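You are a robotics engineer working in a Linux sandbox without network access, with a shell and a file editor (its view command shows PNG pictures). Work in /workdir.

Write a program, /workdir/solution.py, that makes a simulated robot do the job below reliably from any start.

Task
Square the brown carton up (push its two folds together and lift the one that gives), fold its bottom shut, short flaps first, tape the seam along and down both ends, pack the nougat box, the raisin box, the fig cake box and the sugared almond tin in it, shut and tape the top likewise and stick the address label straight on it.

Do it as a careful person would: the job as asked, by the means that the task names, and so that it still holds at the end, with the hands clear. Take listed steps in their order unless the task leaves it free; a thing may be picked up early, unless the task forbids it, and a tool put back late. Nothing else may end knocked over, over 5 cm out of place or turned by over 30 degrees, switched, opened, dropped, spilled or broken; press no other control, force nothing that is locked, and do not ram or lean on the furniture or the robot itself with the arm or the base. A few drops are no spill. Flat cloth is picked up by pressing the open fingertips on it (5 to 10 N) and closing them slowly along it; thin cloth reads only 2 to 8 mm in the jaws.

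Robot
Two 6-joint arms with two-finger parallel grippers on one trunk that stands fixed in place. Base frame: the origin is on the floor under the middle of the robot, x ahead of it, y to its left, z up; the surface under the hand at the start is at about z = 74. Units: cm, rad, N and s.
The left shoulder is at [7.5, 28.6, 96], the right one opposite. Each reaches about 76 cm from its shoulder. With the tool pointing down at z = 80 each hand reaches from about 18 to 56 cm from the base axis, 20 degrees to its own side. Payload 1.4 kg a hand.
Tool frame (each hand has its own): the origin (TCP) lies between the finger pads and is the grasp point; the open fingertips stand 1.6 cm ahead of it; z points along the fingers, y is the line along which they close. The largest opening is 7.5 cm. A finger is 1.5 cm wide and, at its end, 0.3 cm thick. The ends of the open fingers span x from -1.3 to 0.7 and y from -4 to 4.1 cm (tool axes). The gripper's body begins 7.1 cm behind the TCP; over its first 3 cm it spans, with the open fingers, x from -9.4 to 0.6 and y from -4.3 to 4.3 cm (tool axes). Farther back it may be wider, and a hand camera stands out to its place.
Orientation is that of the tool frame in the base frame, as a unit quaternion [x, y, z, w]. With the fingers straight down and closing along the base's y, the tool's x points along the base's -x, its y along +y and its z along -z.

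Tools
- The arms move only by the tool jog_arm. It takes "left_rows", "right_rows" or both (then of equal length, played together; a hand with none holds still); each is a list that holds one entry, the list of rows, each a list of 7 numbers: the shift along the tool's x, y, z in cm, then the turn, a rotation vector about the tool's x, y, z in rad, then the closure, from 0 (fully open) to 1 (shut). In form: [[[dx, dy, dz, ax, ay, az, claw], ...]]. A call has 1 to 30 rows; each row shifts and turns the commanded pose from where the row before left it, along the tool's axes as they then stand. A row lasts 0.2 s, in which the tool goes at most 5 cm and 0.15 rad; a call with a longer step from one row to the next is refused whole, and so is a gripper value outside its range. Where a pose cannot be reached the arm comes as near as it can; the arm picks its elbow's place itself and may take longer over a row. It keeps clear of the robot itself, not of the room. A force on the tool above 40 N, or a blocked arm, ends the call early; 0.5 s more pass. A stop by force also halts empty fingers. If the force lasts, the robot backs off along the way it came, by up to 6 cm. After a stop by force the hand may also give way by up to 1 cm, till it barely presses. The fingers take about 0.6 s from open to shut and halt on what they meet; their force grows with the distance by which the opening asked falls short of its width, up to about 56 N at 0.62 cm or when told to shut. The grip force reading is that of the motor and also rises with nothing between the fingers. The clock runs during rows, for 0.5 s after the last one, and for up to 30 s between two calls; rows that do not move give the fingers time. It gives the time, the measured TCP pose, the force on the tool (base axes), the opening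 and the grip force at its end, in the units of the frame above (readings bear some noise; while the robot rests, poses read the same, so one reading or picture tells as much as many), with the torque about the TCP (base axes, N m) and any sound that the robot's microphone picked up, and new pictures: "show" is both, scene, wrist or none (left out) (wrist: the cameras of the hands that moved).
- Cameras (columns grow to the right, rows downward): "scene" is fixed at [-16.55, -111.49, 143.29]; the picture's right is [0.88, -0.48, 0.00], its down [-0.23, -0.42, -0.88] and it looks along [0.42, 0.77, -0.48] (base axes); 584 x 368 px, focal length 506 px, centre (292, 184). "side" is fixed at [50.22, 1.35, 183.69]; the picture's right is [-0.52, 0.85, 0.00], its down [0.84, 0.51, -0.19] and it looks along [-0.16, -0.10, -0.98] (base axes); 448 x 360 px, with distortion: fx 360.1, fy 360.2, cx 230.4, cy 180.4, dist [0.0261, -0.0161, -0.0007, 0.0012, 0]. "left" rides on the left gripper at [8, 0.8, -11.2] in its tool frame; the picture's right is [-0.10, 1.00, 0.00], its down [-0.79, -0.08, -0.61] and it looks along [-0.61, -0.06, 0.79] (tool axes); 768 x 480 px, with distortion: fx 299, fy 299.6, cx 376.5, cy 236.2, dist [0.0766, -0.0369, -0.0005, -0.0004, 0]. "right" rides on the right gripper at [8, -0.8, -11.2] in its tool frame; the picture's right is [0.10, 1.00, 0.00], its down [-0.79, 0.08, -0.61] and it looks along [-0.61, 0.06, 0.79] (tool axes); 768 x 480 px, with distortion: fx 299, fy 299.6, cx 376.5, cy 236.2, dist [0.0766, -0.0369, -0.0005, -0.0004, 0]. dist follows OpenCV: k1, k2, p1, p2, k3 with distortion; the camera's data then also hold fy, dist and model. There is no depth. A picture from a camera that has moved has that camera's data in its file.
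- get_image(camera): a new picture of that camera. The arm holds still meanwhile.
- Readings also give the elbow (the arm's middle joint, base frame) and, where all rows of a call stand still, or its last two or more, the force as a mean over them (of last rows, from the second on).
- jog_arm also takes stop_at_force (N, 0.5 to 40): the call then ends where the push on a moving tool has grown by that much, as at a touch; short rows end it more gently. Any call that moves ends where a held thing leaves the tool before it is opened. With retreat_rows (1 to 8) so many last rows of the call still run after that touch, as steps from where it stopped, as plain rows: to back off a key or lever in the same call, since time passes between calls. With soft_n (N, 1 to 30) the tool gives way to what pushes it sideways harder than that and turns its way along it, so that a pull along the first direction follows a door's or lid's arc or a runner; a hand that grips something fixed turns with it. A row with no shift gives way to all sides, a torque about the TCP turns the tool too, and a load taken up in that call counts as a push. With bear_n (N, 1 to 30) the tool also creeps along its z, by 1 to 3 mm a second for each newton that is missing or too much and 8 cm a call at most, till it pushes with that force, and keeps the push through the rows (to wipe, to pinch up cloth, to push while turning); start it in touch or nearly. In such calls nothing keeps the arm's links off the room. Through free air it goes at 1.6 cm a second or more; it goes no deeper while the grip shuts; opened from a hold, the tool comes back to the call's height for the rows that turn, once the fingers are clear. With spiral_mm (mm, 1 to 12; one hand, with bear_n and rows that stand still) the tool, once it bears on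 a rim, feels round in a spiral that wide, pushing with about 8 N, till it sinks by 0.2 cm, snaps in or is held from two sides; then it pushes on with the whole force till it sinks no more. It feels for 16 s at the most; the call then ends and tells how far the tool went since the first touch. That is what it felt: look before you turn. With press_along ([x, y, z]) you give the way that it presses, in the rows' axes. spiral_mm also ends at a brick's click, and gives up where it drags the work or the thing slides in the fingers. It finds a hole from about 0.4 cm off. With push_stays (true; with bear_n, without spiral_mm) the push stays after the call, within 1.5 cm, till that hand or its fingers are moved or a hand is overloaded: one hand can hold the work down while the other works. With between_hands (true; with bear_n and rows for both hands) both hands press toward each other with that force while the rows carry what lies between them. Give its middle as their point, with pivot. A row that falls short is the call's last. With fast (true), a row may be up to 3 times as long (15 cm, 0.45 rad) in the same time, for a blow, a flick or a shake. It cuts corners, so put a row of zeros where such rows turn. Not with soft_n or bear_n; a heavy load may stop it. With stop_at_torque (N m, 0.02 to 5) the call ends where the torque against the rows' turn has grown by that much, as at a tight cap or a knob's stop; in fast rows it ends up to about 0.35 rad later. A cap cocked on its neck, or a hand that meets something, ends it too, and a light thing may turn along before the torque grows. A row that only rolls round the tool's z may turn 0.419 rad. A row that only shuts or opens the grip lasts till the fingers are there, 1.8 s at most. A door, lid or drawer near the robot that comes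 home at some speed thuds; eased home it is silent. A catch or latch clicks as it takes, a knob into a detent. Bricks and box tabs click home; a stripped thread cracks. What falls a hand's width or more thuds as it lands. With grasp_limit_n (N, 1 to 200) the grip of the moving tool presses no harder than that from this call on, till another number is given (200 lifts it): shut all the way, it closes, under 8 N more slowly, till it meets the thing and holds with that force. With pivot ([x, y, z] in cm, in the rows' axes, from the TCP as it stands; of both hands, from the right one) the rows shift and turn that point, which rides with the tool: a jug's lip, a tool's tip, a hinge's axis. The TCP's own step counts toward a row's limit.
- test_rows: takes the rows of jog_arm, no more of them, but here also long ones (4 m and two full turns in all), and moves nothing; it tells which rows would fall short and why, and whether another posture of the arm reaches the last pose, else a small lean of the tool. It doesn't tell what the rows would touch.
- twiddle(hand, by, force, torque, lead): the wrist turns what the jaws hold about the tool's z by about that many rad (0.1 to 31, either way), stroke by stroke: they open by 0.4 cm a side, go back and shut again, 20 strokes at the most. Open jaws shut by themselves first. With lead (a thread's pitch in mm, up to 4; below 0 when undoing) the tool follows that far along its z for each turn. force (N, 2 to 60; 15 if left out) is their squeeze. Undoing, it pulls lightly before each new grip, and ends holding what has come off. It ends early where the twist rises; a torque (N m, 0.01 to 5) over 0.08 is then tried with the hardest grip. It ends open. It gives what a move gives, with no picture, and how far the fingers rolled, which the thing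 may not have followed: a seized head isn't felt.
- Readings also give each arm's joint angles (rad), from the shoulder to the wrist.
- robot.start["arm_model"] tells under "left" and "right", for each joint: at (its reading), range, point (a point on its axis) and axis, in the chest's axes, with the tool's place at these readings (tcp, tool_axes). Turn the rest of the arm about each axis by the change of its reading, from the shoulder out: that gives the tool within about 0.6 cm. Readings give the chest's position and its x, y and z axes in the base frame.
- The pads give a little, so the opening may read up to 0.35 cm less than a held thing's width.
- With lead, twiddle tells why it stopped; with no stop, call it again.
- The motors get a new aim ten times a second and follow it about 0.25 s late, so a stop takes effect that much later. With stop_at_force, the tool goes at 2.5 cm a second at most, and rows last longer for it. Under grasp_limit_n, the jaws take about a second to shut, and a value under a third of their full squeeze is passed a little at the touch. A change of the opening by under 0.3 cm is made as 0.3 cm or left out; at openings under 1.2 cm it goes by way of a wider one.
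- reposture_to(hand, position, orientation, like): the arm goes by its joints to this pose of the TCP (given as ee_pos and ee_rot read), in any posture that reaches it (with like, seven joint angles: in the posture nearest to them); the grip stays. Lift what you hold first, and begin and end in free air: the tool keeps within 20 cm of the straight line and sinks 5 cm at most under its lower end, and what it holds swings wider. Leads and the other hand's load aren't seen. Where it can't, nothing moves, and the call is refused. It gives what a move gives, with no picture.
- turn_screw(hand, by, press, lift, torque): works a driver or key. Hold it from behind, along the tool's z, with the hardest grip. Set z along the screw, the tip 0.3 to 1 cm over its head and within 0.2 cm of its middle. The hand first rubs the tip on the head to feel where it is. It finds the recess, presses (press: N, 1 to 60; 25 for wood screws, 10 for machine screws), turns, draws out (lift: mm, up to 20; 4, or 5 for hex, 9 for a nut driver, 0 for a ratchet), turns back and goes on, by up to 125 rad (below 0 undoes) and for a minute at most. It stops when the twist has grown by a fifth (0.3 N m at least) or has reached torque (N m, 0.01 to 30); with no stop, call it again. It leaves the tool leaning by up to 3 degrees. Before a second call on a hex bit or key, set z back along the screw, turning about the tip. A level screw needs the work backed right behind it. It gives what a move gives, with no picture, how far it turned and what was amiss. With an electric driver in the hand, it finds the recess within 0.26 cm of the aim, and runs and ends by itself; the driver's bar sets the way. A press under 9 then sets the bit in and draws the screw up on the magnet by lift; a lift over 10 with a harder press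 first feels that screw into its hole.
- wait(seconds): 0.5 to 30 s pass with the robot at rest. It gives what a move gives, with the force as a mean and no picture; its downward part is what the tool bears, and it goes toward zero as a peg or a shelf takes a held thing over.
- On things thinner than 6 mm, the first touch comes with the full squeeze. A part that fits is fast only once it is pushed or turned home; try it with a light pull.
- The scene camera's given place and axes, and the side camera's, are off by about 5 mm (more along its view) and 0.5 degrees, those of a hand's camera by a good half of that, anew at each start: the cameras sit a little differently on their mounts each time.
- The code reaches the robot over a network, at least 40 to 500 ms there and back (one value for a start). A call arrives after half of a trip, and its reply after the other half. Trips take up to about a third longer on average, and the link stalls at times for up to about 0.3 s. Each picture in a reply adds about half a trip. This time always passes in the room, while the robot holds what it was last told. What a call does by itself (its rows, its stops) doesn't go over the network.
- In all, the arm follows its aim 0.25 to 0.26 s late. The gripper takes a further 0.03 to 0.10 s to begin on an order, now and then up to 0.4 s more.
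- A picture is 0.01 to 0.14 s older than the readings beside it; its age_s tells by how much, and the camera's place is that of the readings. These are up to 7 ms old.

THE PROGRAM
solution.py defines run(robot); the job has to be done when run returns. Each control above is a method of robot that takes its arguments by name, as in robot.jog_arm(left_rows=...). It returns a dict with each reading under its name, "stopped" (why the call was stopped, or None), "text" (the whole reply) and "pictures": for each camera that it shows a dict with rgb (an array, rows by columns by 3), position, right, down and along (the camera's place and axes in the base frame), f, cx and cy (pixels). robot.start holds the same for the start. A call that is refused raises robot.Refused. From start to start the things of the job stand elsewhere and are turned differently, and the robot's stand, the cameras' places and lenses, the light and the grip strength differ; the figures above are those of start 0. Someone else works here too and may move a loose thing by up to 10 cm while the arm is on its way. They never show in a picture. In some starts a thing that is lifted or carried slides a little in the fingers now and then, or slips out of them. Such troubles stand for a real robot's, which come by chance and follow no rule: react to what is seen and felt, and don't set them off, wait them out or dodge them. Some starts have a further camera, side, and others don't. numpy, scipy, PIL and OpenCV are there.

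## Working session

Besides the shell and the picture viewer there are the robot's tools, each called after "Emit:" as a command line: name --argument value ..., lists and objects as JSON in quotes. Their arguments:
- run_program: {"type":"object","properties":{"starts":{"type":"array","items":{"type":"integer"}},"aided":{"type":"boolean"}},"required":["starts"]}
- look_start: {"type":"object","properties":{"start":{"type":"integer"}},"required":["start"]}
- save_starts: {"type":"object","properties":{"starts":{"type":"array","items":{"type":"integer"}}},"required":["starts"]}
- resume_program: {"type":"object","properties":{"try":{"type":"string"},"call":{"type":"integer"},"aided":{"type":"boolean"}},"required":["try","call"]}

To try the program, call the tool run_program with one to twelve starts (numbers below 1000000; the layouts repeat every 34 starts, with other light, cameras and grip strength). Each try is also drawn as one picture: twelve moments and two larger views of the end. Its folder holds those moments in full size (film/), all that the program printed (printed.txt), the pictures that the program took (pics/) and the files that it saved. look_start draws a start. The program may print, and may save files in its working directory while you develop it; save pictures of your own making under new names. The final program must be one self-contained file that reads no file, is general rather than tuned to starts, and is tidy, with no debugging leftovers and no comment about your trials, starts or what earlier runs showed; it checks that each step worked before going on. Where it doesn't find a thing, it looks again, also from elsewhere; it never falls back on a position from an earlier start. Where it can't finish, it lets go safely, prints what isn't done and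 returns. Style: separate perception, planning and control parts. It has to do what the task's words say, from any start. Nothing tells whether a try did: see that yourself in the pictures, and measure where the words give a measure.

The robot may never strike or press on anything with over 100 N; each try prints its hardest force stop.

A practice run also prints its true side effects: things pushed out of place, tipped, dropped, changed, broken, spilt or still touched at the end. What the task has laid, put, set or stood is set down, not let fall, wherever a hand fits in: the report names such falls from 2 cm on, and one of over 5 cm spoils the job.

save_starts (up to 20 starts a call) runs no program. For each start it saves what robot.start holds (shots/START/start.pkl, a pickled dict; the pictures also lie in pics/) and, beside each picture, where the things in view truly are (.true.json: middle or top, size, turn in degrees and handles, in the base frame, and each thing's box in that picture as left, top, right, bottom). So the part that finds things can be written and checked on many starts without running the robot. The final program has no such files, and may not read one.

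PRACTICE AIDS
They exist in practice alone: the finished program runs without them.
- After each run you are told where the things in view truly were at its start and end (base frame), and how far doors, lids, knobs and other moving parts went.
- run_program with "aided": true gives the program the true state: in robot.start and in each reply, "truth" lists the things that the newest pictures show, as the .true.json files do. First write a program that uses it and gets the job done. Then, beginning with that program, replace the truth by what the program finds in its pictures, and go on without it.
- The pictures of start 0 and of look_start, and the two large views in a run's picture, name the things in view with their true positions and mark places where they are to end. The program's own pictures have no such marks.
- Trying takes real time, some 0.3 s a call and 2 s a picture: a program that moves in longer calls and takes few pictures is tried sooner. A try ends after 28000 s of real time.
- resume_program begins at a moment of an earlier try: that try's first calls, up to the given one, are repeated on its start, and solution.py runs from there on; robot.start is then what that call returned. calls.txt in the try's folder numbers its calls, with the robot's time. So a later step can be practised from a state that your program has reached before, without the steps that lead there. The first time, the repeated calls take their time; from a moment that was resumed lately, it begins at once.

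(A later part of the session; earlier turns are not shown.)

```bash
cd /workdir && cat src/f_*.py src/h_*.py src/i_*.py
```

```text
# ======================================================================================================================
# Planning: room to move
# ======================================================================================================================
TRUNK = Block(Pose((-3, 0, 60)), (36, 82, 54))


def other(hand):
    return HANDS[hand == 'left']


def tip_at(point, R, own=TIP):
    """The tool pose with that orientation which has the fingertips, or another point of its own, at the point."""
    return Pose(np.asarray(point, float) - R @ own, R)


class Push(Pose):
    """A tool pose at which the tool is to exert a force (base axes) at a point of its own."""

    def __init__(self, pose, force=(0, 0, 0), own=TIP):
        super().__init__(pose.p, pose.R)
        self.force, self.own = np.array(force, float), np.array(own, float)


def strain(hand, pose):
    """How far the soft joints must be led past the pose for its push, short of where the arm would count as blocked."""
    if not isinstance(pose, Push):
        return np.zeros(6)
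    axes, origins, _ = joint_axes(hand, solve_arm(hand, pose)[0])
    levers = np.cross(axes, pose @ pose.own - origins)
    lead = levers @ pose.force / JOINT_STIFFNESS
    return lead * min(1.0, 9.8 / max(norm(lead @ levers), 1e-6))


def arms_apart(left, right):
    """The room that the robot's own guard sees between its arms, for pairs of postures."""
    own = np.array([(-0.4, 0, -1, 1.0), (-3.6, 0, -5.6, 2.6), (-3.5, 0, -10.5, 4.6)])
    (a, r), (b, _) = arm_balls('left', left, own), arm_balls('right', right, own)
    r = r + (0, 0, 0, 0.5, 0.7, 0.8, 0, 0, 0)
    return (norm(a[:, :, None] - b[:, None]) - r[:, None] - r).min((1, 2))


def distances(blocks, points):
    """From the points to each block, along a new last axis."""
    R, p, half = (np.array(column) for column in zip(*((b.pose.R, b.pose.p, b.half) for b in blocks)))
    drum = np.array([b.form is DRUM for b in blocks])
    local = (points @ np.hstack(R)).reshape(*points.shape[:-1], -1, 3) - np.einsum('ki,kij->kj', p, R)
    d = abs(local) - half
    d[..., drum, :2] = (norm(local[..., drum, :2]) - half[drum, 0])[..., None] * (1, 0) - (0, 99)
    return norm(np.maximum(d, 0)) + np.minimum(d.max(-1), 0)


class Room:
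    """The room of an arm, and of the balls that ride on its tool; postures are joint angles as they read."""

    def __init__(self, world, hand, own, blocks=(), balls=None):
        flaws = world.belief[hand]
        self.hand, self.own, self.blocks, self.others = hand, own, list(blocks), balls
        self.zeros, self.floor = flaws[:6], world.floor
        self.foot = Pose(ARM_BASE[hand] + flaws[8:], from_rotvec((*flaws[6:8], 0))) @ Pose(-ARM_BASE[hand])

    def posture(self, pose):
        """The posture for a tool pose, and its least margin to a joint's end or to full stretch once it pushes."""
        q, stretch = solve_arm(self.hand, self.foot.inv() @ pose)
        led = q - self.zeros + strain(self.hand, pose)
        return q - self.zeros, min((led - JOINT_LOW).min(), (JOINT_HIGH - led).min(), stretch)

    def balls(self, q):
        centres, radii = arm_balls(self.hand, q + self.zeros, self.own)
        return self.foot @ centres, radii

    def trunk_gaps(self, q):
        """For each posture: the room to the trunk and to the arm's own shoulder."""
        centres, radii = arm_balls(self.hand, q, hand_balls(0))
        trunk = TRUNK.distance(centres) - radii - 1.0
        trunk[:, 0] -= 4.4
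        return np.c_[trunk.min(1), (norm(centres - ARM_BASE[self.hand]) - radii - 8)[:, :-4].min(1)]

    def gaps(self, q):
        """For each posture: the room to the trunk, the shoulder, the table, each block and the other balls."""
        centres, radii = self.balls(q)
        d = [centres[..., 2:] - self.floor]
        if self.blocks:
            d.append(distances(self.blocks, centres))
        if self.others is not None:
            d.append((norm(centres[:, :, None] - self.others[0]) - self.others[1]).min(-1, keepdims=True) - 2.0)
        return np.c_[self.trunk_gaps(q), (np.concatenate(d, -1) - radii[:, None]).min(1)]

    def route(self, start, goal, spare):
        """Postures from start to goal that keep the spare room, save near ends that have less; None if none are found."""
        ends = np.array([start, goal])
        spare = np.r_[np.minimum(spare, (1.0, 1.0, 3.0)), np.full(self.gaps(ends).shape[1] - 3, spare)]
        slack = np.minimum(self.gaps(ends) - 0.3, spare)
        weight = vec(40, 40, 30, 22, 18, 12)
        length = lambda a, b: norm((a - b) * weight)

        def advance(a, b):
            q = np.linspace(a, b, int(length(a, b) / 1.2) + 2)
            need = np.minimum(spare, (slack + 0.2 * length(q[:, None], ends)[..., None]).min(1))
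            hit = np.flatnonzero((self.gaps(q) < need).any(1))
            return q[max(hit[0] - 2, 0)] if len(hit) else b

        if advance(start, goal) is goal:
            return [start, goal]
        random, trees = np.random.default_rng(1), [[[start]], [[goal]]]
        nearest = lambda tree, q: tree[length(np.array([branch[-1] for branch in tree]), q).argmin()]
        for i in range(700):
            a, b = trees if i % 2 else trees[::-1]
            q = a[random.integers(len(a))][-1] + random.normal(size=6) / weight * random.choice([2, 5, 12])
            q = np.clip(q, JOINT_LOW + vec(1, 1, 5, 1, 1, 1) * 0.1, JOINT_HIGH - 0.1)
            branch = nearest(a, q)
            q = advance(branch[-1], q)
            if length(q, branch[-1]) > 1:
                a.append(branch + [q])
                branch = nearest(b, q)
                met = advance(branch[-1], q)
                if met is q:
                    path = a[-1] + branch[::-1]
                    return shortened(path if i % 2 else path[::-1], lambda p, q: advance(p, q) is q, random)
                if length(met, branch[-1]) > 2:
                    b.append(branch + [met])
        return None

    def paced(self, path):
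        """Tool readings, a row apart, along a path of postures; slower at its ends and where there is little room."""
        q = np.concatenate([np.linspace(a, b, 24, endpoint=False) for a, b in zip(path, path[1:])] + [path[-1:]])
        poses = [tool_pose(self.hand, angles) for angles in q]
        steps = np.c_[[a.gap(b) for a, b in zip(poses, poses[1:])], abs(np.diff(q, axis=0)).max(1)] / (4, 0.135, 0.16)
        cost = np.r_[0, np.cumsum(steps.max(1) / np.clip(self.gaps(q[1:])[:, 2:].min(1) / 6, 0.35, 1) + 1e-9)]
        marks = np.cumsum(np.r_[0.5, np.ones(max(math.ceil(cost[-1]) - 1, 0)), 0.5])
        at = marks / marks[-1] * cost[-1]
        return [tool_pose(self.hand, angles) for angles in np.array([np.interp(at, cost, joint) for joint in q.T]).T]


def shortened(path, free, random):
    for _ in range(50):
        i, j = np.sort(random.uniform(0, len(path) - 1, 2))
        a, b = (path[int(t)] + (path[int(t) + 1] - path[int(t)]) * (t % 1) for t in (i, j))
        if int(j) > int(i) and free(a, b):
            path = path[:int(i) + 1] + [a, b] + path[int(j) + 1:]
    return path


# ======================================================================================================================
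# Control: the arms and the cameras
# ======================================================================================================================
class Trouble(Exception):
    """A step has not gone as it should."""


def check(condition, trouble):
    if not condition:
        raise Trouble(trouble)


class Aim:
    """What an arm is asked for in one row: a reading, the joints' lead for its push, and the closure."""

    def __init__(self, pose, lead, claw):
        self.pose, self.lead, self.claw = pose, lead, claw
        self.command, self.drift, self.trim = pose, np.zeros(6), np.zeros(3)


class Arm:
    """One arm's readings, and the commands that bring its soft, rubbing joints where they are wanted."""

    def __init__(self, hand):
        self.hand, self.aim, self.point = hand, None, TIP
        self.weight, self.weight_at, self.load = 0.0, TIP, np.zeros((0, 4))

    def read(self, reply):
        self.at = Pose(reply[self.hand + '_ee_pos'], Rotation.from_quat(reply[self.hand + '_ee_rot']).as_matrix())
        self.force, self.gap = np.array(reply[self.hand + '_contact_force'], float), reply[self.hand + '_finger_gap']
        if self.aim is None:
            self.aim = Aim(self.at, np.zeros(6), float(np.clip(1 - self.gap / FULL_GAP, 0, 1)))

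    def carry(self, weight=0.0, at=TIP, balls=np.zeros((0, 4))):
        self.weight, self.weight_at, self.load = weight, at, balls

    def forget(self):
        """The robot has set its command to where the tool is."""
        self.aim = Aim(self.at, np.zeros(6), self.aim.claw)

    @property
    def error(self):
        """From the fingertips, or the point that works, to where it should be."""
        return self.aim.pose @ self.point - self.at @ self.point

    def command(self, aims):
        """Works out each aim's command, which leads the joints by their friction, the load and the push."""
        last, q_last = self.aim, solve_arm(self.hand, self.aim.pose)[0]
        for aim_ in aims:
            q = solve_arm(self.hand, aim_.pose)[0]
            aim_.drift = np.clip(last.drift + (q - q_last) / 0.004, -1, 1)
            aim_.trim = last.trim * math.exp(-norm(aim_.pose.p - last.pose.p) / 15)
            friction = vec(0.004, 0.006 + 0.0002 * norm((aim_.pose.p - ARM_BASE[self.hand])[:2]), 0.009, 0.007, 0.008, 0.006)
            lead = friction * aim_.drift + aim_.lead + strain(self.hand, Push(aim_.pose, Z * self.weight, self.weight_at))
            aim_.command = (tool_pose(self.hand, q + lead) @ tool_pose(self.hand, q).inv() @ aim_.pose).shifted(aim_.trim)
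            last, q_last = aim_, q
        return aims


class Rig:
    """Both arms and the cameras. Poses are the true ones; the world knows how they read."""

    def __init__(self, robot, world):
        self.robot, self.world, self.heard = robot, world, ''
        self.arms = {hand: Arm(hand) for hand in HANDS}
        self.take(robot.start)
        pictures = robot.start['pictures']
        self.fixed_cameras = [name for name in pictures if name not in HANDS]
        self.mounts = {hand: View(hand, pictures[hand]).pose.inv() @ self.arms[hand].at for hand in HANDS}

    def take(self, reply):
        if 'left_ee_pos' in reply:
            for arm in self.arms.values():
                arm.read(reply)
        self.heard += str(reply.get('heard') or '')
        return reply

    def call(self, name, **arguments):
        try:
            return self.take(getattr(self.robot, name)(**arguments))
        except self.robot.Refused as refusal:
            raise Trouble(f'the robot refused a call ({refusal})') from None

    def wait(self, seconds):
        self.call('wait', seconds=seconds)

    def view(self, name, picture=None):
        """A new picture of that camera, or a given one, made ready for fitting."""
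        view = View(name, picture or self.call('get_image', camera=name)['pictures'][name])
        view.arms = [block for hand in HANDS for block in arm_blocks(hand, self.at(hand), self.arms[hand].gap)]
        if name in HANDS:
            view.tool = view.pose @ self.mounts[name]
            seen_from = view.tool @ self.at(name).inv()
            view.arms = [Block(seen_from @ block.pose, 2 * block.half, None, block.form) for block in view.arms]
        self.world.balance(view)
        return view

    def at(self, hand):
        return self.world.tool(hand, self.arms[hand].at)

    def goal(self, hand):
        return self.world.tool(hand, self.arms[hand].aim.pose)

    def gap(self, hand):
        return self.arms[hand].gap

    def move(self, left=None, right=None, speed=8.0, rest=1, **options):
        """Follows waypoints: each a pose or push, a closure, or a pair of both. Then rests for some rows."""
        ways = {hand: way if isinstance(way, list) else [way] for hand, way in zip(HANDS, (left, right)) if way is not None}
        tracks = {hand: [self.arms[hand].aim] for hand in ways}
        for i in range(max(map(len, ways.values()))):
            ends = {hand: self.next_aim(hand, tracks[hand][-1], way[i] if i < len(way) else ()) for hand, way in ways.items()}
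            count = math.ceil(max(self.rows_between(tracks[hand][-1], end, speed) for hand, end in ends.items()))
            for hand, end in ends.items():
                start = tracks[hand][-1]
                tracks[hand] += [Aim(start.pose.toward(end.pose, t), start.lead + (end.lead - start.lead) * t, end.claw)
                                 for t in np.linspace(0, 1, count + 1)[1:]]
        self.play({hand: track[1:] for hand, track in tracks.items()}, rest, options)

    def both(self, stances, **how):
        self.move([stance['left'] for stance in stances], [stance['right'] for stance in stances], **how)

    def next_aim(self, hand, last, waypoint):
        pose, lead, claw = last.pose, last.lead, last.claw
        for part in waypoint if isinstance(waypoint, tuple) else (waypoint,):
            if isinstance(part, Pose):
                pose, lead = self.world.reading(hand, part), strain(hand, part)
            else:
                claw = float(part)
        return Aim(pose, lead, claw)

    @staticmethod
    def rows_between(start, end, speed):
        distance, angle = start.pose.gap(end.pose)
        return max(1, 5 * distance / speed - 1e-6, angle / 0.1, abs(end.lead - start.lead).max() / 0.02)

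    def play(self, tracks, rest, options):
        """Sends the aims as rows, both hands' together, in calls of 30 at most."""
        tracks = {hand: self.arms[hand].command(track + [copy.copy(track[-1]) for _ in range(rest)]) for hand, track in tracks.items()}
        steps, last = [], {hand: self.arms[hand].aim for hand in tracks}
        for aims in (dict(zip(tracks, row)) for row in zip(*tracks.values())):
            count = math.ceil(max(1, *(np.max(last[hand].command.gap(aims[hand].command) / vec(4.9, 0.148)) for hand in aims)))
            for t in np.linspace(0, 1, count + 1)[1:]:
                steps.append({hand: copy.copy(aims[hand]) for hand in aims})
                for hand in aims:
                    steps[-1][hand].command = last[hand].command.toward(aims[hand].command, t)
            last = aims
        for part in np.array_split(steps, math.ceil(len(steps) / 30)):
            self.jog(part, options)

    def jog(self, steps, options):
        rows = {}
        for hand in steps[0]:
            aims = [self.arms[hand].aim] + [step[hand] for step in steps]
            changes = [(a.command.inv() @ b.command, b.claw) for a, b in zip(aims, aims[1:])]
            rows[hand + '_rows'] = [[[*map(float, d.p), *map(float, rotvec(d.R)), claw] for d, claw in changes]]
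        reply = self.call('jog_arm', **rows, **options)
        for hand, aim_ in steps[-1].items():
            self.arms[hand].aim = aim_
        short = {hand: norm(self.arms[hand].error) for hand in steps[0] if hand + ' hand out of reach' in reply['text']}
        for hand in HANDS if reply['stopped'] else short:
            self.arms[hand].forget()
        check(not reply['stopped'], reply['stopped'])
        check(max(short.values(), default=0) < 2.5, 'a hand fell short of its goal')

    def grip(self, force, *hands):
        """Shuts the jaws."""
        self.move(**dict.fromkeys(hands, 1), rest=6, grasp_limit_n=force)

    def settle(self, *hands, within=0.15, tries=2):
        """In free air: trims the commands till the tools stand at their goals."""
        for _ in range(tries):
            off = [hand for hand in hands if within < norm(self.arms[hand].error) < 2.2]
            for hand in off:
                self.arms[hand].aim.trim = self.arms[hand].aim.trim + self.arms[hand].error
            if off:
                self.move(**dict.fromkeys(off, ()))

    def reach(self, speed=6.0, **ways):
        """Moves through free air and settles."""
        self.move(**ways, speed=speed)
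        self.settle(*ways)

    def track(self, tries=3, within=0.5, speed=6.0, **goals):
        """In touch: goes to the goals and leans the commands on till the tools are there; gives the error left."""
        for _ in range(tries):
            self.move(**goals, speed=speed)
            error = max(norm(self.arms[hand].error) for hand in goals)
            for hand in goals:
                self.arms[hand].aim.trim = self.arms[hand].aim.trim + 0.8 * self.arms[hand].error
            if error < within:
                break
        return error

    def room(self, hand, gap=None, save=()):
        """The arm's room among the things, save the named ones, and beside the other arm."""
        balls = lambda arm, least: np.r_[hand_balls(max(arm.gap, least)), arm.load]
        idle = Room(self.world, other(hand), balls(self.arms[other(hand)], 0))
        centres, radii = idle.balls(solve_arm(other(hand), self.arms[other(hand)].at)[0])
        return Room(self.world, hand, balls(self.arms[hand], gap or 0), self.world.blocks(*save), (centres[0], radii))

    def travel(self, hand, goal, claw=None, save=()):
        """Goes to the goal by a way that keeps clear of everything."""
        arm = self.arms[hand]
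        claw = arm.aim.claw if claw is None else claw
        room = self.room(hand, FULL_GAP * (1 - claw), save)
        read = self.world.reading(hand, goal)
        start, (end, stretch) = solve_arm(hand, arm.aim.pose)[0], solve_arm(hand, read)
        check(min(stretch, *(end - JOINT_LOW), *(JOINT_HIGH - end)) > 0, f'the {hand} hand cannot reach its place')
        path = next(filter(None, (room.route(start, end, spare) for spare in (5, 3, 1.5, 0.6))), None)
        check(path, f'there is no way for the {hand} hand')
        self.play({hand: [Aim(pose, np.zeros(6), claw) for pose in room.paced(path)]}, 1, {})

    def feel(self, hand, way, reach):
        """Creeps along a line till something holds the tool back, and gives the pose on the line at which it does."""
        arm, start, idle = self.arms[hand], self.goal(hand), self.arms[hand].force
        for gone in np.arange(0.25, reach, 0.25):
            if arm.error @ way < 0.36:
                arm.aim.trim = arm.aim.trim + 0.7 * (arm.error - way * (arm.error @ way))
            self.move(**{hand: start.shifted(way * gone)}, speed=2.5)
            if arm.error @ way > 0.6 or (idle - arm.force) @ way > 3.5:
                return self.goal(hand).shifted(-way * (arm.error @ way))
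        raise Trouble(f'the {hand} hand felt nothing')

    def skim(self, hand, way, reach, hover):
        """Touches the table, then creeps along just over it; gives the pose at which an edge stops it, or None."""
        arm = self.arms[hand]
        self.settle(hand)
        idle, gone = arm.force, 0.0
        start = self.feel(hand, -Z, 3.0).shifted(Z * hover)
        self.move(**{hand: [start.shifted(Z * 0.8), start.shifted(Z * 0.15)]}, speed=4)
        for _ in range(math.ceil(reach / 0.3) + 6):
            load, error = arm.force - idle, start.shifted(way * gone) @ TIP - self.at(hand) @ TIP
            if load[2] > 4 and error[2] > 0.12:
                arm.aim.trim = arm.aim.trim + Z * 0.3
            elif gone > 0.5 and (error @ way > 0.7 or -load @ way > 3.5):
                return start.shifted(way * (gone - error @ way))
            else:
                arm.aim.trim = arm.aim.trim + Z * 0.7 * (error[2] if gone else error[2] + 0.1)
                gone += 0.3
            if gone > reach:
                break
            self.move(**{hand: start.shifted(way * gone)}, speed=2.5)
        return None


def look_pose(hand, x, y, z, yaw, tilt, roll):
    """A pose of the left hand from which it looks over the table, or the like one of the right hand."""
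    side = 1 if hand == 'left' else -1
    return tip_at((x, side * (y + 4) - 4, z), down(side * yaw, tilt) @ rot(Z, side * roll))


class Eyes:
    """Takes pictures, from the places that it takes, and brings the world up to date with them."""
    REST = (28, 30, 101, -15, 18, 0)
    ROUNDS = ([(36, 28, 97, 0, 8, 0), (38, 24, 95, -20, 20, 70), (47, 14, 95, -22, 42, 0), (40, 18, 96, -10, 15, -70), REST],
              [(46, 36, 99, 5, 30, 0), (44, 8, 99, -25, 25, -40), (30, 14, 97, -20, -5, 30), REST])

    def __init__(self, rig, world):
        self.rig, self.world = rig, world

    def rest(self, *hands):
        for hand in hands:
            self.rig.travel(hand, look_pose(hand, *self.REST))

    def views(self, *hands):
        return [self.rig.view(name) for name in (*hands, *self.rig.fixed_cameras)]

    def survey(self):
        """Finds all the things, and on the way learns how far the hands are from their readings."""
        rig, world = self.rig, self.world
        first = [rig.view(name, picture) for name, picture in rig.robot.start['pictures'].items()]
        for name in ('carton', 'table', 'poster'):
            world.find(first, name)
        for looks in self.ROUNDS:
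            views = {hand: [] for hand in HANDS}
            for look in looks:
                for hand in HANDS[::-1]:
                    rig.travel(hand, look_pose(hand, *look), 0)
                    views[hand].append(rig.view(hand))
                if world.shapes:
                    world.learn(world.fit([views[hand][-1] for hand in HANDS], list(world.shapes)))
            fixed = self.views()
            for name in (name for name in LOOKS if name not in world.shapes):
                world.find(views['left' if name in ('table', 'feeder', *GOODS) else 'right'] + fixed, name)
            if len(world.shapes) == len(LOOKS):
                world.floor = TABLE
                return
        raise Trouble('not found: ' + ', '.join(name for name in LOOKS if name not in world.shapes))
```

```bash
cd /workdir && cat src/g_*.py; cat dev/x_drag.py; cat dev/dbg.py; cat tools/build.py
```

```text
# ======================================================================================================================
# Planning: the stances of each step, and where on the table they have room
# ======================================================================================================================
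BOTTOM_UP, TOP_UP = 17.15, 9.95
LONG_WALL, SHORT_WALL = (WIDTH + BOARD) / 2, (LENGTH + BOARD) / 2
EDGE = vec(0.5, 0, 1.6)


def footprint(place, length=LENGTH + 2 * BOARD, width=WIDTH + 2 * BOARD):
    """The room over a rectangle on the table."""
    return Block(place, (length, width, 200))


def rim(blocks):
    """Points along the blocks' edges."""
    t = np.linspace(0, 1, 6)[:, None, None]
    return np.vstack([b.pose @ ((b.form[2][:, 0] * t + b.form[2][:, 1] * (1 - t)) * b.half).reshape(-1, 3) for b in blocks])


def shortfall(have, need, scale):
    return np.maximum(need - np.ravel(have), 0) / scale


class Plan:
    """A step at a place of the carton (x along it). FREE: the numbers that it may choose, with usual value and leeway."""
    FREE = {}
    OPENING = 3.0

    def __init__(self, place=None, **given):
        self.place = place
        vars(self).update({name: usual for name, (usual, _) in self.FREE.items()}, **given)

    def at(self, place):
        moved = copy.copy(self)
        moved.place = place
        return moved

    def stances(self):
        """Key stances, each a pose or push for one hand or both."""
        return []

    def footprints(self):
        """The room that the carton takes up in this step."""
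        return [footprint(self.place)]

    def own(self, hand):
        return hand_balls(self.OPENING)

    def obstacles(self, world):
        return world.blocks('carton', *GOODS)

    def wants(self, world):
        """What the stances lack in reach and room; 1 is a slight lack, 4 is none left."""
        stances, blocks, wants, led = self.stances(), self.obstacles(world), [], {}
        for hand in HANDS:
            poses = {i: stance[hand] for i, stance in enumerate(stances) if hand in stance}
            if poses:
                room = Room(world, hand, self.own(hand), blocks)
                q, margins = map(np.array, zip(*map(room.posture, poses.values())))
                led[hand] = dict(zip(poses, q + [strain(hand, pose) for pose in poses.values()]))
                centres, radii = room.balls(q)
                wants += [shortfall(margins, 0.16, 0.04), shortfall(room.trunk_gaps(np.array(list(led[hand].values()))), 1.5, 0.5),
                          shortfall((distances(blocks, centres).min(-1) - radii).min(1), 2.4, 0.6),
                          shortfall((centres[..., 2] - TABLE - radii)[:, 19:].min(1), 1.2, 0.3)]
        pairs = [i for i, stance in enumerate(stances) if len(stance) == 2]
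        if pairs:
            wants.append(shortfall(arms_apart(*(np.array([led[hand][i] for i in pairs]) for hand in HANDS)), 3.2, 0.6))
        return np.concatenate(wants + [self.crowding(world)])

    def crowding(self, world):
        """What the carton lacks in room among the things and within the table's edges."""
        low = rim(world.blocks('carton', *GOODS))
        low = low[low[:, 2] < TABLE + 9]
        return shortfall([(block.distance(low).min() - 2.4, world.spare(rim([block])).min()) for block in self.footprints()], 0, 0.6)

    def taken(self, world):
        """Balls (x, y, z, radius) that the arms take up in this step."""
        balls = []
        for hand, pose in (item for stance in self.stances() for item in stance.items()):
            room = Room(world, hand, self.own(hand))
            centres, radii = room.balls(room.posture(pose)[0])
            balls.append(np.c_[centres[0], radii])
        return np.vstack(balls)


def tune(world, plans, leeway=None):
    """Sets the plans' free numbers and, given a leeway, their common place (x, y, yaw); gives the worst lack left."""
    free = [(plan, name, *values) for plan in plans for name, values in plan.FREE.items()]
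    first, moves = plans[0].place, 0 if leeway is None else 3

    place_of = lambda steps: on_table(*(vec(*first.p[:2], first.yaw) + steps * leeway))

    def residuals(steps):
        for (plan, name, usual, spread), step in zip(free, steps[moves:]):
            setattr(plan, name, usual + spread * step)
        for plan in plans if moves else ():
            plan.place = place_of(steps[:3])
        return np.concatenate([steps] + [plan.wants(world) for plan in plans])

    starts = np.zeros((1, moves + len(free)))
    if moves and residuals(starts[0]).max() > 2:
        grid = np.array([(x, y, turn) for x in np.arange(-1.2, 1.3, 0.4) for y in np.arange(-2.8, 2.9, 0.35) for turn in (-2, -1, 0, 1)])
        crowded = np.array([max(plan.at(place_of(at)).crowding(world).max() for plan in plans) for at in grid])
        grid = grid[crowded < crowded.min() + 3]
        starts = np.pad(grid[np.random.default_rng(0).permutation(len(grid))[:80]], ((0, 0), (0, len(free))))
        starts = starts[np.argsort([norm(residuals(steps)) for steps in starts])]
    found = []
    while len(starts) and len(found) < 5:
        steps = starts[0]
        starts = starts[norm(starts - steps) > 1.1]
        if len(steps):
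            steps = optimize.least_squares(residuals, steps, bounds=(-3, 3), ftol=1e-2, xtol=1e-2, max_nfev=25).x
        found.append(steps)
        if residuals(steps)[len(steps):].max() < 0.8:
            break
    steps = min(found, key=lambda steps: norm(residuals(steps)))
    return residuals(steps)[len(steps):].max()


class Squaring(Plan):
    """The left fingers pin a flap of the flat carton's lower side; the right ones push the right fold in and lift it."""
    FREE = dict(pin_tilt=(35, 8), lift_tilt=(8, 7), left_tilt=(69, 3), right_tilt=(69, 3))
    OPENING = 0.0
    # The wall's angle; then the pushes toward the hinge and across the wall, the radius, the fingers' lean and their x.
    LIFT = np.array([(0, 2.5, 0, 15.2, 24, -4), (5, 3, 1, 15.2, 28, -4), (12, 3, 1, 15.2, 36, -4), (25, 2.5, 1, 15.2, 52, -4),
                     (45, 1, 1, 14.2, 60, -3), (65, 0, 1, 12.7, 60, 0.5), (87, 0, 1, 11.7, 54, 4), (138, 0, 1, 11.7, 34, 4)])
    LEFT_TIP, RIGHT_TIP = vec(-0.25, 0.3, 1.6), vec(-0.25, -0.3, 1.6)

    @property
    def fold(self):
        """On the table under the lower side's right fold, at the bottom flaps' hinge."""
        return self.place @ Pose((-HEIGHT / 2, -3.5, 0))

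    def pin(self, x, z):
        return self.fold @ tip_at((x, 9, z), rot(Y, -self.pin_tilt) @ down(-90), self.LEFT_TIP)

    def edge(self, y, z, lean=24, x=-4):
        return self.fold @ tip_at((x, y, z), rot(X, lean) @ down(0, self.lift_tilt), self.RIGHT_TIP)

    def lift(self, angle, felt=(-15.3, 0.3), force=1.0):
        """The right hand with the wall raised so far; felt is the y and z at which it met the fold."""
        inward, across, radius, lean, x = (np.interp(angle, self.LIFT[:, 0], column) for column in self.LIFT.T[1:])
        c, s = cos_sin(angle)
        pose = self.edge(felt[0] + 15.2 - radius * c, felt[1] + radius * s, lean, x)
        return Push(pose, force * self.fold.R @ (vec(0, s, c) * across + vec(0, c, -s) * inward), self.RIGHT_TIP)

    def stances(self):
        pinned = Push(self.pin(-7, 0.3), -9 * Z, self.LEFT_TIP)
        sequel = Upending(start=self.fold @ Pose((HEIGHT / 2 + 0.8, LENGTH / 2, 0)), left_tilt=self.left_tilt, right_tilt=self.right_tilt)
        return [dict(left=self.pin(-9.5, 0.3), right=self.edge(-17.5, 0.3)), *sequel.first_stances(),
                *(dict(left=pinned, right=self.lift(angle)) for angle in (0, 25, 45, 87, 138))]

    def footprints(self):
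        return [footprint(self.place @ Pose((0.2, 3.9, 0)), 23, 42.8), footprint(self.fold @ Pose((-9, 9, 0)), 3, 3)]


class Upending(Plan):
    """Both hands pinch the side flaps of the lying carton (at start, x away from its mouth) and roll it onto its far end."""
    FREE = dict(left_tilt=(69, 3), right_tilt=(69, 3), left_retilt=(60, 6), right_retilt=(60, 4))
    HALF, DEPTH, GRIP, LEAN, TURN = SHORT_WALL, 22.3, 6.2, 0, -90
    OPENING = 3.4

    @property
    def mouth(self):
        return self.start @ Pose(X * -10)

    @property
    def end(self):
        return self.place.spun(self.TURN) @ Pose(X * (self.GRIP + self.HALF - LONG_WALL - SHORT_WALL + BOARD / 2))

    def rolled(self, turn, second, lift=0.0, back=0.0):
        """The hands with the carton rolled so far, in their first grip or in their second, which they take at 50 degrees."""
        c, s = cos_sin(turn)
        under = self.mouth.toward(self.end, np.interp(turn, (0, 50, 90), (0, 0.5, 1))) if turn else self.mouth
        tilts = (self.left_retilt + 50, self.right_retilt + 50) if second else (self.left_tilt, self.right_tilt)
        return {hand: (under @ tip_at((0, side * self.HALF, self.DEPTH * s + self.GRIP * c + lift),
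                                      rot(Y, turn - tilt) @ rot(X, -side * self.LEAN) @ down())).ahead(-back)
                for hand, side, tilt in zip(HANDS, (1, -1), tilts)}

    def first_stances(self):
        return [self.rolled(0, False, 0, 3.6)]

    def stances(self):
        return [*self.first_stances(), self.rolled(50, False), self.rolled(50, True), self.rolled(90, True, 1), self.rolled(90, True, 0, 5)]


class Righting(Upending):
    """The same for the carton that lies on a short wall with its bottom shut."""
    FREE = dict(Upending.FREE, left_tilt=(60, 4), right_tilt=(60, 4))
    HALF, DEPTH, GRIP, LEAN, TURN = LONG_WALL, 15.2, 11.0, 9, 0


class Folding(Plan):
    """Stances on the upper flaps, whose hinges are at the given height. Flaps 0 to 3 are those at +x, +y, -x and -y."""

    @property
    def across(self):
        return self.place.spun(-90)

    def long_pinch(self, flap, angle, lead=0.0):
        """The right hand's pinch on the end of a long flap that is bent in so far."""
        side = flap - 2
        tilt = 75 if flap == 3 and self.hinge == BOTTOM_UP else 68
        hinge = self.across @ Pose((LONG_WALL * side, -8.9 if flap == 3 else -7.8, self.hinge), rot(Y, -angle * side))
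        return hinge @ tip_at((0, 0, 4.3), rot(Y, -lead * side) @ down(90, tilt))

    def pair(self, frame, half, hinge, x, orientations, angle, force, out, up):
        """Both hands' open jaws on the backs of the flaps at the frame's left and right, which are folded so far."""
        c, s = cos_sin(angle)
        own = vec(-1 + 1.5 * ramp(angle, 30, 60), 0, 1.6)
        point = lambda side: (x, side * (half + out - 5.8 * s + 0.2 * c), hinge + up + 5.8 * c + 0.2 * s)
        force = force * ramp(angle, 25, 50)
        return {hand: Push(frame @ tip_at(point(side), R, own), frame.R @ vec(0, -side * c, -s) * force, own)
                for hand, side, R in zip(HANDS, (1, -1), orientations)}


class Tucking(Folding):
    """With the carton across: the short flaps are creased and folded, and the near long flap is bent over them."""
    FREE = dict(crease_tilt=(36, 6), left_lean=(22, 7), right_lean=(3, 7), left_tilt=(36, 5), hold_lean=(10, 6))
    creasers = {0: 'left', 2: 'left'}

    def short_pinch(self, flap, angle, back=0.0):
        side = 1 - flap
        hinge = self.across @ Pose((1.8, SHORT_WALL * side, self.hinge - HINGE_DROP), rot(X, angle * side))
        return (hinge @ tip_at((0, 0, 4.8), down(0, self.crease_tilt))).ahead(-back)

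    def shorts(self, angle, force=0.0, out=0.0, up=0.0):
        orientations = rot(Y, -self.left_lean) @ down(-90, self.left_tilt), rot(Y, -self.right_lean) @ down(90, 45)
        return self.pair(self.across, SHORT_WALL, self.hinge - HINGE_DROP, 0, orientations, angle, force, out, up)

    def hold(self, x, y, z, lean=0.0):
        """The left fingers' slanted edge laid over both short flaps."""
        return self.across @ tip_at((x, y, self.hinge + z), rot(Y, -self.hold_lean - lean) @ rot(X, -44) @ down(90), vec(-1, 0, 1.6))

    def stances(self):
        return [*({hand: self.short_pinch(flap, *at)} for flap, hand in self.creasers.items() for at in ((0, 5.8), (0, 0), (52, 0))),
                self.shorts(22, 0, 4.5, 1), self.shorts(55, 3.1), self.shorts(120, 3.1),
                dict(left=self.hold(2.5, 14, 5, 15), right=self.long_pinch(1, 0)), dict(left=self.hold(3, -6, 4.5)),
                dict(left=Push(self.hold(3.2, -6, -1.2), -2.5 * Z), right=self.long_pinch(1, 38, 2)),
                *(dict(right=self.long_pinch(*at).ahead(-back)) for at, back in (((1, 0), 6.5), ((1, 70, 2), 0), ((3, 0, 6), 6.5), ((3, 0), 0)))]


def gun_grip(tilt, along):
    """The right hand's pose on the gun's handle, from the roller."""
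    c, s = cos_sin(tilt)
    return Pose((along, 4.4, -0.6), aim(vec(s, 0, -c), vec(-1, 0, -1)))


class Sealing(Folding):
    """With the carton lengthwise: the second long flap is bent, both are folded and held, and the tape is rolled on."""
    FREE = dict(lean=(20, 6), weigh_tilt=(48, 3), weigh_x=(-7.5, 0.8), grip_tilt=(30, 6), grip_along=(-18.3, 1.0), shift=(7, 3),
                side_yaw=(-50, 10))
    ROLLER, LEG = 1.25, 5.6
    GUN_BALLS = np.array([(0, 0, 1.5, 1.7), (0, 0, -1.5, 1.7), (-4, 2, 0, 3.5), (-10.3, 6.2, 0, 6.2), (-20, 4.4, 0, 2), (-26, 4.4, 0, 2.3)])
    held = None

    @property
    def grip(self):
        return self.held or gun_grip(self.grip_tilt, self.grip_along)

    @property
    def pushed(self):
        return self.at(self.place @ Pose(X * self.shift))

    def longs(self, angle, force=0.0, out=0.0, up=0.0):
        orientations = [rot(Y, -self.lean) @ down(-90 * side, 47) for side in (1, -1)]
        return self.pair(self.place, LONG_WALL, self.hinge, -2, orientations, angle, force, out, up)

    def weigh(self, z, force=0.0, back=0.0, aside=0.0):
        """The left hand's open jaws astride the seam, near its near end."""
        pose = self.place @ tip_at((self.weigh_x - back, aside, self.hinge + z), down(0, self.weigh_tilt), EDGE)
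        return Push(pose, -Z * force, EDGE)

    def side_hold(self, z, force=0.0):
        return Push(self.place @ tip_at((-5, 5.8, self.hinge + z), down(self.side_yaw, 48), EDGE), -Z * force, EDGE)

    def roller(self, x, z, slope, ahead=0.0, press=0.0):
        """The right hand with the gun's roller over the seam, z above the lid, and the handle so far from upright."""
        c, s = cos_sin(slope)
        frame = Pose((x, 0, self.hinge + 0.2 + z), np.column_stack([(s, 0, -c), (c, 0, s), -Y]))
        return Push(self.place @ frame @ self.grip, self.place.R @ vec(ahead, 0, -press), self.grip.inv().p)

    def gun_load(self):
        return np.c_[self.grip.inv() @ self.GUN_BALLS[:, :3], self.GUN_BALLS[:, 3]]

    def stances(self):
        end, pushed, weigh = SHORT_WALL + BOARD / 2 + self.ROLLER, self.pushed, self.weigh(0.2, 12)
        hold = pushed.side_hold(0.2, 12)
        return [dict(right=self.long_pinch(3, 0)), dict(right=self.long_pinch(3, 70, 2)), self.longs(22, 0, 4.5, 1), self.longs(60, 4.8),
                self.longs(84, 4.8), dict(left=self.weigh(7)), dict(left=weigh, right=self.roller(end + 1.8, -self.LEG, 21)),
                dict(left=weigh, right=self.roller(end, -self.LEG, 19, -3.5)), dict(left=weigh, right=self.roller(end - 2.7, self.ROLLER, 33, 0, 4)),
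                dict(left=weigh, right=self.roller(0.5, self.ROLLER, 26, 0, 6)), dict(right=self.roller(1.7 - end, self.ROLLER, 44, 0, 6)),
                dict(right=self.roller(-end, -1.8, 46, 2, 1)), dict(left=hold, right=pushed.roller(-end, -2.4, 55, 4, 1)),
                dict(left=hold, right=pushed.roller(-end, -self.LEG, 55, 4, 1)), dict(left=hold, right=pushed.roller(-end - 3.8, -self.LEG, 35)),
                *self.sequel(pushed.place @ Pose(X * 1.0)).first_stances()]

    def footprints(self):
        return [footprint(self.place), footprint(self.pushed.place @ Pose(X * 1.5))]

    def obstacles(self, world):
        return world.blocks('carton', 'gun', *GOODS)

    def wants(self, world):
        return super().wants(world)
        room = Room(world, 'right', hand_balls(FULL_GAP))
        pick = world.place('gun') @ GUN_ROLLER @ self.grip
        margins = [room.posture(pick.shifted(Z * z))[1] for z in (0, 5)]
        camera = (pick @ hand_balls(0)[-1, :3])[2] - TABLE
        return np.r_[super().wants(world), shortfall(margins, 0.16, 0.04), shortfall(camera, 3.6, 0.3)]


class Toppling(Plan):
    """The open jaws' outer pads squeeze the upturned carton (at start) near its near end and lift it; it swings onto its far wall."""
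    FREE = dict(first_tilt=(68, 4), last_tilt=(20, 7))
    OPENING = FULL_GAP
    INSET, GRIP = 3.0, 12.5

    def hands(self, frame, share, out=0.0, force=0.0, back=0.0):
        R = rot(Y, -self.first_tilt - (self.last_tilt - self.first_tilt) * share)
        stance = {}
        for hand, side in zip(HANDS, (1, -1)):
            own = vec(-0.25, 3.75 * side, 1.5)
            pose = frame @ tip_at(Y * side * (LONG_WALL + BOARD / 2 + out), R @ rot(X, -42 * side) @ down(), own)
            stance[hand] = Push(pose.ahead(-back), -frame.R[:, 1] * side * force, own)
        return stance

    def taking(self, *how):
        return self.hands(self.start @ Pose((self.INSET - SHORT_WALL - BOARD / 2, 0, self.GRIP)), 0, *how)

    def hanging(self, share, ahead, z, *how):
        """On the way to, or at, the place where the carton is to lie."""
        under = (self.start @ Pose(X * (self.INSET - SHORT_WALL - BOARD / 2))).toward(self.place @ Pose(X * (ahead - 1.3)), share)
        return self.hands(under.shifted(Z * z), share, *how)

    def lifting(self, share, force):
        top = math.hypot(2 * SHORT_WALL + BOARD - self.INSET, self.GRIP) + 2.0
        return self.hanging(share, 5.5, self.GRIP + (top - self.GRIP) * share, 0, force)

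    def lowering(self, ahead, z, *how):
        return self.hanging(1, ahead, 2 * SHORT_WALL + BOARD - self.INSET + z, *how)

    def first_stances(self):
        return [self.taking(0.8, 0, 5), self.taking(0, 6)]

    def stances(self):
        sequel = Righting(start=self.place)
        return [*self.first_stances(), self.lifting(0.5, 6), self.lifting(1, 6), self.lowering(0, 0, 0, 6), self.lowering(0, 0, 1, 0, 6),
                *sequel.first_stances()]

    def footprints(self):
        return [footprint(self.place @ Pose(X * -3.6), 17.4), footprint(self.place @ Pose(X * 4), 20)]


class Labelling(Plan):
    """The left hand lays the label on the shut carton's left flap; the right fingers pin it and sweep it flat."""
    FREE = dict(sweep_yaw=(55, 10))
    INSET = 1.6

    def pinch(self, frame, x, z):
        return frame @ tip_at((x, 0, z), down(0, 68) @ rot(Z, 90))

    def lay(self, x, z):
        return self.pinch(self.place @ Pose((0, 3.0, TOP_UP + 0.25)), x, z)

    def sweep(self, x, z, force=0.0, aside=0.0):
        return Push(self.place @ tip_at((x, 3.0 - aside, TOP_UP + 0.25 + z), down(self.sweep_yaw, 42), EDGE), -Z * force, EDGE)

    def stances(self):
        return [dict(left=self.lay(-2.6, 8), right=self.sweep(4, 4, 0, 9)), dict(left=self.lay(-4.3, 0.9), right=self.sweep(3.5, 0, 5)),
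                dict(left=self.lay(-9.9, 3.5), right=self.sweep(0, 0, 5)), dict(right=self.sweep(-5, 0, 5))]

    first_stances = stances


def goods_grip(name, along, tilt):
    """The left hand's pose on one of the goods, from its foot."""
    return tip_at((along, 0, max(0.9, GOODS[name][0][2] - (2.4 if name == TIN else 1.8))), down(0, tilt))


def goods_load(name, grip):
    length, width, height = GOODS[name][0]
    return np.array([(*(grip.inv() @ vec(x, 0, height / 2)), math.hypot(width, height) / 2 + 0.3)
                     for x in vec(-1, 0, 1) * (length - width) / 2])


class Packing(Plan):
    """The left hand sets the goods side by side on the carton's floor."""
    # For each, in packing order: its x, y and lean as it is let go, and the grip's place along it and tilt.
    SLOTS = {'nougat box': (-3.5, -4.0, -15, 1.5, -12), 'fig cake box': (-4.7, 1.7, -4, 2.5, -14),
             'raisin box': (4.7, 1.7, -5, 2.6, -14), TIN: (6.2, -3.9, -14, 0, -24)}
    OPENING = 6.0

    def grip(self, name):
        return goods_grip(name, *self.SLOTS[name][3:])

    def way(self, name):
        """The thing's foot, from above the flaps down to its slot."""
        x, y, lean = self.SLOTS[name][:3]
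        side = -1.5 + 0.35 * (y + 1.5) + lean * 0.07
        steps = [(-2.5, 22.3, -22), (-2.5, 19.3, -22), (side - 0.5, 12, min(lean, -10)), (side + 0.3, 8.5, min(lean, -5)),
                 (y, 4.2 if name == TIN else 3.6, lean), (y, 0.5, lean)]
        return [self.place @ Pose((x, y, z + abs(cos_sin(lean)[1]) * 2.6), rot(X, lean) @ rot(Z, 180 * (x > 0))) for y, z, lean in steps]

    def stances(self):
        return [dict(left=foot @ self.grip(name)) for name in self.SLOTS for foot in self.way(name)[1:]]
class J: pass
def run(robot):
    job = J(); world = job.world = World(); rig = job.rig = Rig(robot, world); eyes = job.eyes = Eyes(rig, world); _truths(robot.start)
    try:
        eyes.survey(); mark(job, 'survey')
        for h in HANDS: say(h, world.belief[h][:8] * 57.3, world.belief[h][8:])
        for own, R, claw, name in ((vec(-0.25, 0, 1.6), down(15, 0), 1, 'flat'), (vec(0.5, 0, 1.6), down(15, 20), 1, 'straight'), (vec(-1, 0, 1.6), down(15, -8), 1, 'back'),
                                   (vec(-0.25, 0.3, 1.6), rot(Z, 15) @ rot(Y, -25) @ down(90, 0), 1, 'side'), (vec(-1, 0.3, 1.6), rot(Z, 15) @ rot(Y, -25) @ down(90, -8), 1, 'sideback'))[:5 * (abs(world.place('carton').p[0] - 44.6) < 1)]:
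            c = world.place('carton'); P = lambda d, z, f=0: Push(tip_at(c @ vec(-2, 0, z) + d, R, own), -Z * f + 0.4 * f * unit(d), own)
            rig.travel('right', P(0 * X, 4), claw); rig.reach(right=P(0 * X, 1.5))
            rig.move(right=P(0 * X, 0.5, 5), speed=3)
            for d in (-4 * Y, 3 * X - 4 * Y, 0 * X + 0.01 * Y):
                rig.track(right=P(d, 0.5, 5), tries=2, speed=4); rig.view('scene'); say(name, d, rig.at('right') @ own - c @ vec(-2, 0, 0), rig.arms['right'].force, true_text())
            rig.move(right=P(0 * X, 4)); world.belief.loosen('carton', (2, 2, 5)); world.learn(world.fit(eyes.views('right'), ['carton'])); say(world.belief['carton'])
    except Exception:
        traceback.print_exc()
    mark(job, 'end')


# ---- development only
import json, pickle, time, base64, zlib, re, sys, traceback
np.set_printoptions(precision=1, suppress=True, linewidth=200)
LOG, TRUTH, STATES, CALLS, T0 = [], {}, {}, [0], time.time()
TRACE = open('trace.txt', 'w')
def tidy(s): return re.sub(r'(?<=\d)\.(?=[ \]])', '', re.sub(r'\[ +', '[', re.sub(' +', ' ', s)))
def say(*a, loud=False):
    s = tidy('#%d ' % CALLS[0] + ' '.join('%.2f' % v if isinstance(v, float) else str(v) for v in a))
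    TRACE.write(s + '\n'); TRACE.flush()
    if loud: print(s)
def _truths(reply):
    for t in reply.get('truth') or []:
        TRUTH[t['name'].replace('brown carton ', '').replace('brown carton', 'front wall')] = dict(t, call=CALLS[0])
def _where():
    f, o = sys._getframe(2), []
    while f and len(o) < 3:
        if not isinstance(f.f_locals.get('self'), Rig) and f.f_code.co_name[0] not in '<_': o.append('%s:%d' % (f.f_code.co_name, f.f_lineno))
        f = f.f_back
    return ' '.join(o)
_call = Rig.call
def _dcall(self, name, **args):
    r = _call(self, name, **args); CALLS[0] += 1; _truths(r)
    LOG.append(dict({k: v for k, v in r.items() if k not in ('pictures', 'text')}, call=CALLS[0], name=name, args=args, where=_where(), real=time.time() - T0,
                    err={h: a.error for h, a in self.arms.items()}, flaws={h: self.world.belief[h].copy() for h in HANDS}))
    for k, v in r.items():
        if 'out of reach' in k: say('!!', k[:5], str(v)[:110], _where(), loud=True)
    if r.get('stopped'): say('!!', r['stopped'][:110], _where(), loud=True)
    if r.get('heard'): say('heard', r['heard'])
    for c, p in (r.get('pictures') or {}).items():
        cv2.imwrite('c%03d_%s.png' % (CALLS[0], c), p['rgb'][:, :, ::-1])
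        json.dump({k: np.asarray(v).tolist() for k, v in p.items() if k != 'rgb'}, open('c%03d_%s.json' % (CALLS[0], c), 'w'))
    return r
Rig.call = _dcall
def true_state():
    """middle pose (z toward the top), shear, top flaps, bottom flaps of the newest truth; None if too few parts"""
    T = {k: v for k, v in TRUTH.items() if v['call'] >= CALLS[0] - 3}
    th = next((T[k]['now'] for k in ('left wall', 'right wall') if k in T), None)
    if th is None: return None
    cs = cos_sin; d = vec(-cs(th)[0], cs(th)[1], 0); n = vec(cs(th)[1], cs(th)[0], 0); a, b = [], []
    for w, (c, out) in {'front': (vec(0, -7.5, 0), -Y), 'back': (vec(0, -7.5, 0) + 15 * d, Y), 'left': (vec(11, -7.5, 0) + 7.5 * d, n), 'right': (vec(-11, -7.5, 0) + 7.5 * d, -n)}.items():
        if w + ' wall' in T: a.append(c); b.append(T[w + ' wall']['centre'])
        for end, sg in (('bottom', -1), ('top', 1)):
            t = T.get('%s %s flap' % (w, end))
            if t: co, si = cs(t['now']); a.append(c + Z * sg * ((4.8 if w in ('front', 'back') else 4.4) + 3.75 * co) - out * 3.75 * si); b.append(t['centre'])
    if len(a) < 4: return None
    a, b = np.array(a), np.array(b, float); R = Rotation.align_vectors(b - b.mean(0), a - a.mean(0))[0].as_matrix(); K = Pose(b.mean(0) - R @ a.mean(0), R)
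    fl = lambda end: np.array([T.get('%s %s flap' % (w, end), {}).get('now', np.nan) for w in ('left', 'back', 'right', 'front')])
    return K @ Pose((-7.5 * cs(th)[0], -7.5 + 7.5 * cs(th)[1], 0)), 90 - th, fl('top'), fl('bottom')
def true_text(name='carton'):
    if name != 'carton':
        t = TRUTH.get({'gun': 'red tape gun', 'feeder': 'address label', 'label': 'address label'}.get(name, name))
        return '' if not t or t['call'] < CALLS[0] - 14 else 'TRUE %s y%s t%s' % (np.array(t['centre']), t.get('yaw'), t.get('tilt'))
    st = true_state()
    if not st: return ''
    M, sh, top, bot = st; up = M.R[2, 2]
    if abs(up) > 0.9: return 'TRUE %s yaw %.0f sh %.0f up%s low%s' % (M.p, M.yaw, sh * np.sign(up), *[f.round() for f in ((top, bot) if up > 0 else (bot[[0, 3, 2, 1]], top[[0, 3, 2, 1]]))])
    return 'TRUE %s z-axis %.0f/%.0f sh %.0f T%s B%s' % (M.p, heading(M.R[:, 2]), math.degrees(math.asin(up)), sh, top.round(), bot.round())
def _flat(v):
    if isinstance(v, partial): return ('PARTIAL', _flat(v.func), _flat(list(v.args)), _flat(v.keywords))
    if callable(v) and hasattr(v, '__name__'): return ('NAME', v.__name__)
    if type(v).__name__ in globals() and hasattr(v, '__dict__'): return ('OBJ', type(v).__name__, _flat({k: x for k, x in vars(v).items() if k not in ('robot', 'rig', 'world', 'eyes', 'last')}))
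    if isinstance(v, dict): return {k: _flat(x) for k, x in v.items()}
    if isinstance(v, list): return [_flat(x) for x in v]
    return v
def _unflat(v):
    if isinstance(v, tuple) and v and isinstance(v[0], str):
        if v[0] == 'PARTIAL': return partial(_unflat(v[1]), *_unflat(v[2]), **_unflat(v[3]))
        if v[0] == 'NAME': return globals()[v[1]]
        if v[0] == 'OBJ': o = object.__new__(globals()[v[1]]); vars(o).update(_unflat(v[2])); return o
    if isinstance(v, dict): return {k: _unflat(x) for k, x in v.items()}
    if isinstance(v, list): return [_unflat(x) for x in v]
    return v
def mark(job, name):
    STATES[name] = dict(call=CALLS[0], name=name, parts=[_flat(o)[2] for o in (job, job.world, job.rig)], truth=dict(TRUTH))
    pickle.dump(STATES, open('states.pkl', 'wb')); pickle.dump(LOG, open('log.pkl', 'wb'))
    say('== mark', name, 'sim %.0f real %.0f' % (next((r['time'] for r in LOG[::-1] if 'time' in r), 0), time.time() - T0))
def restore(job):
    if not RESUME: return None
    s = pickle.loads(zlib.decompress(base64.b64decode(RESUME)))
    for o, part in zip((job, job.world, job.rig), s['parts']): vars(o).update(_unflat(part))
    job.rig.take(job.rig.robot.start); CALLS[0] = s['call']; TRUTH.update(s['truth'])
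    return s['name']
_find = World.find
def _dfind(self, views, name, *a, **k):
    t = time.time(); ok = _find(self, views, name, *a, **k)
    say('find', name, *((self.belief[name], '%.0f %.2f' % self.last.support(name)) if ok else ('NONE',)), true_text(name), '%.0fs' % (time.time() - t)); return ok
World.find = _dfind
#!/usr/bin/env python3
# build.py final | dev/x.py [run start mark]  -> solution.py
import sys,pickle,base64,zlib,glob
src=''.join(open(f).read() for f in sorted(glob.glob('/workdir/src/[a-z]_*.py')))
if sys.argv[1]!='final':
    res=''
    if len(sys.argv)>2:
        d=glob.glob('/workdir/runs/%03d_start%s'%(int(sys.argv[2]),sys.argv[3]))[0]
        s=pickle.load(open(d+'/states.pkl','rb'))[sys.argv[4]]
        res=base64.b64encode(zlib.compress(pickle.dumps(s))).decode(); print('resume',d,s['call'])
    src+=open('/workdir/dev/dbg.py').read()+'\nRESUME = %r\n'%res+open(sys.argv[1]).read()
compile(src,'solution.py','exec'); open('/workdir/solution.py','w').write(src); print(len(src.splitlines()),'lines')
```

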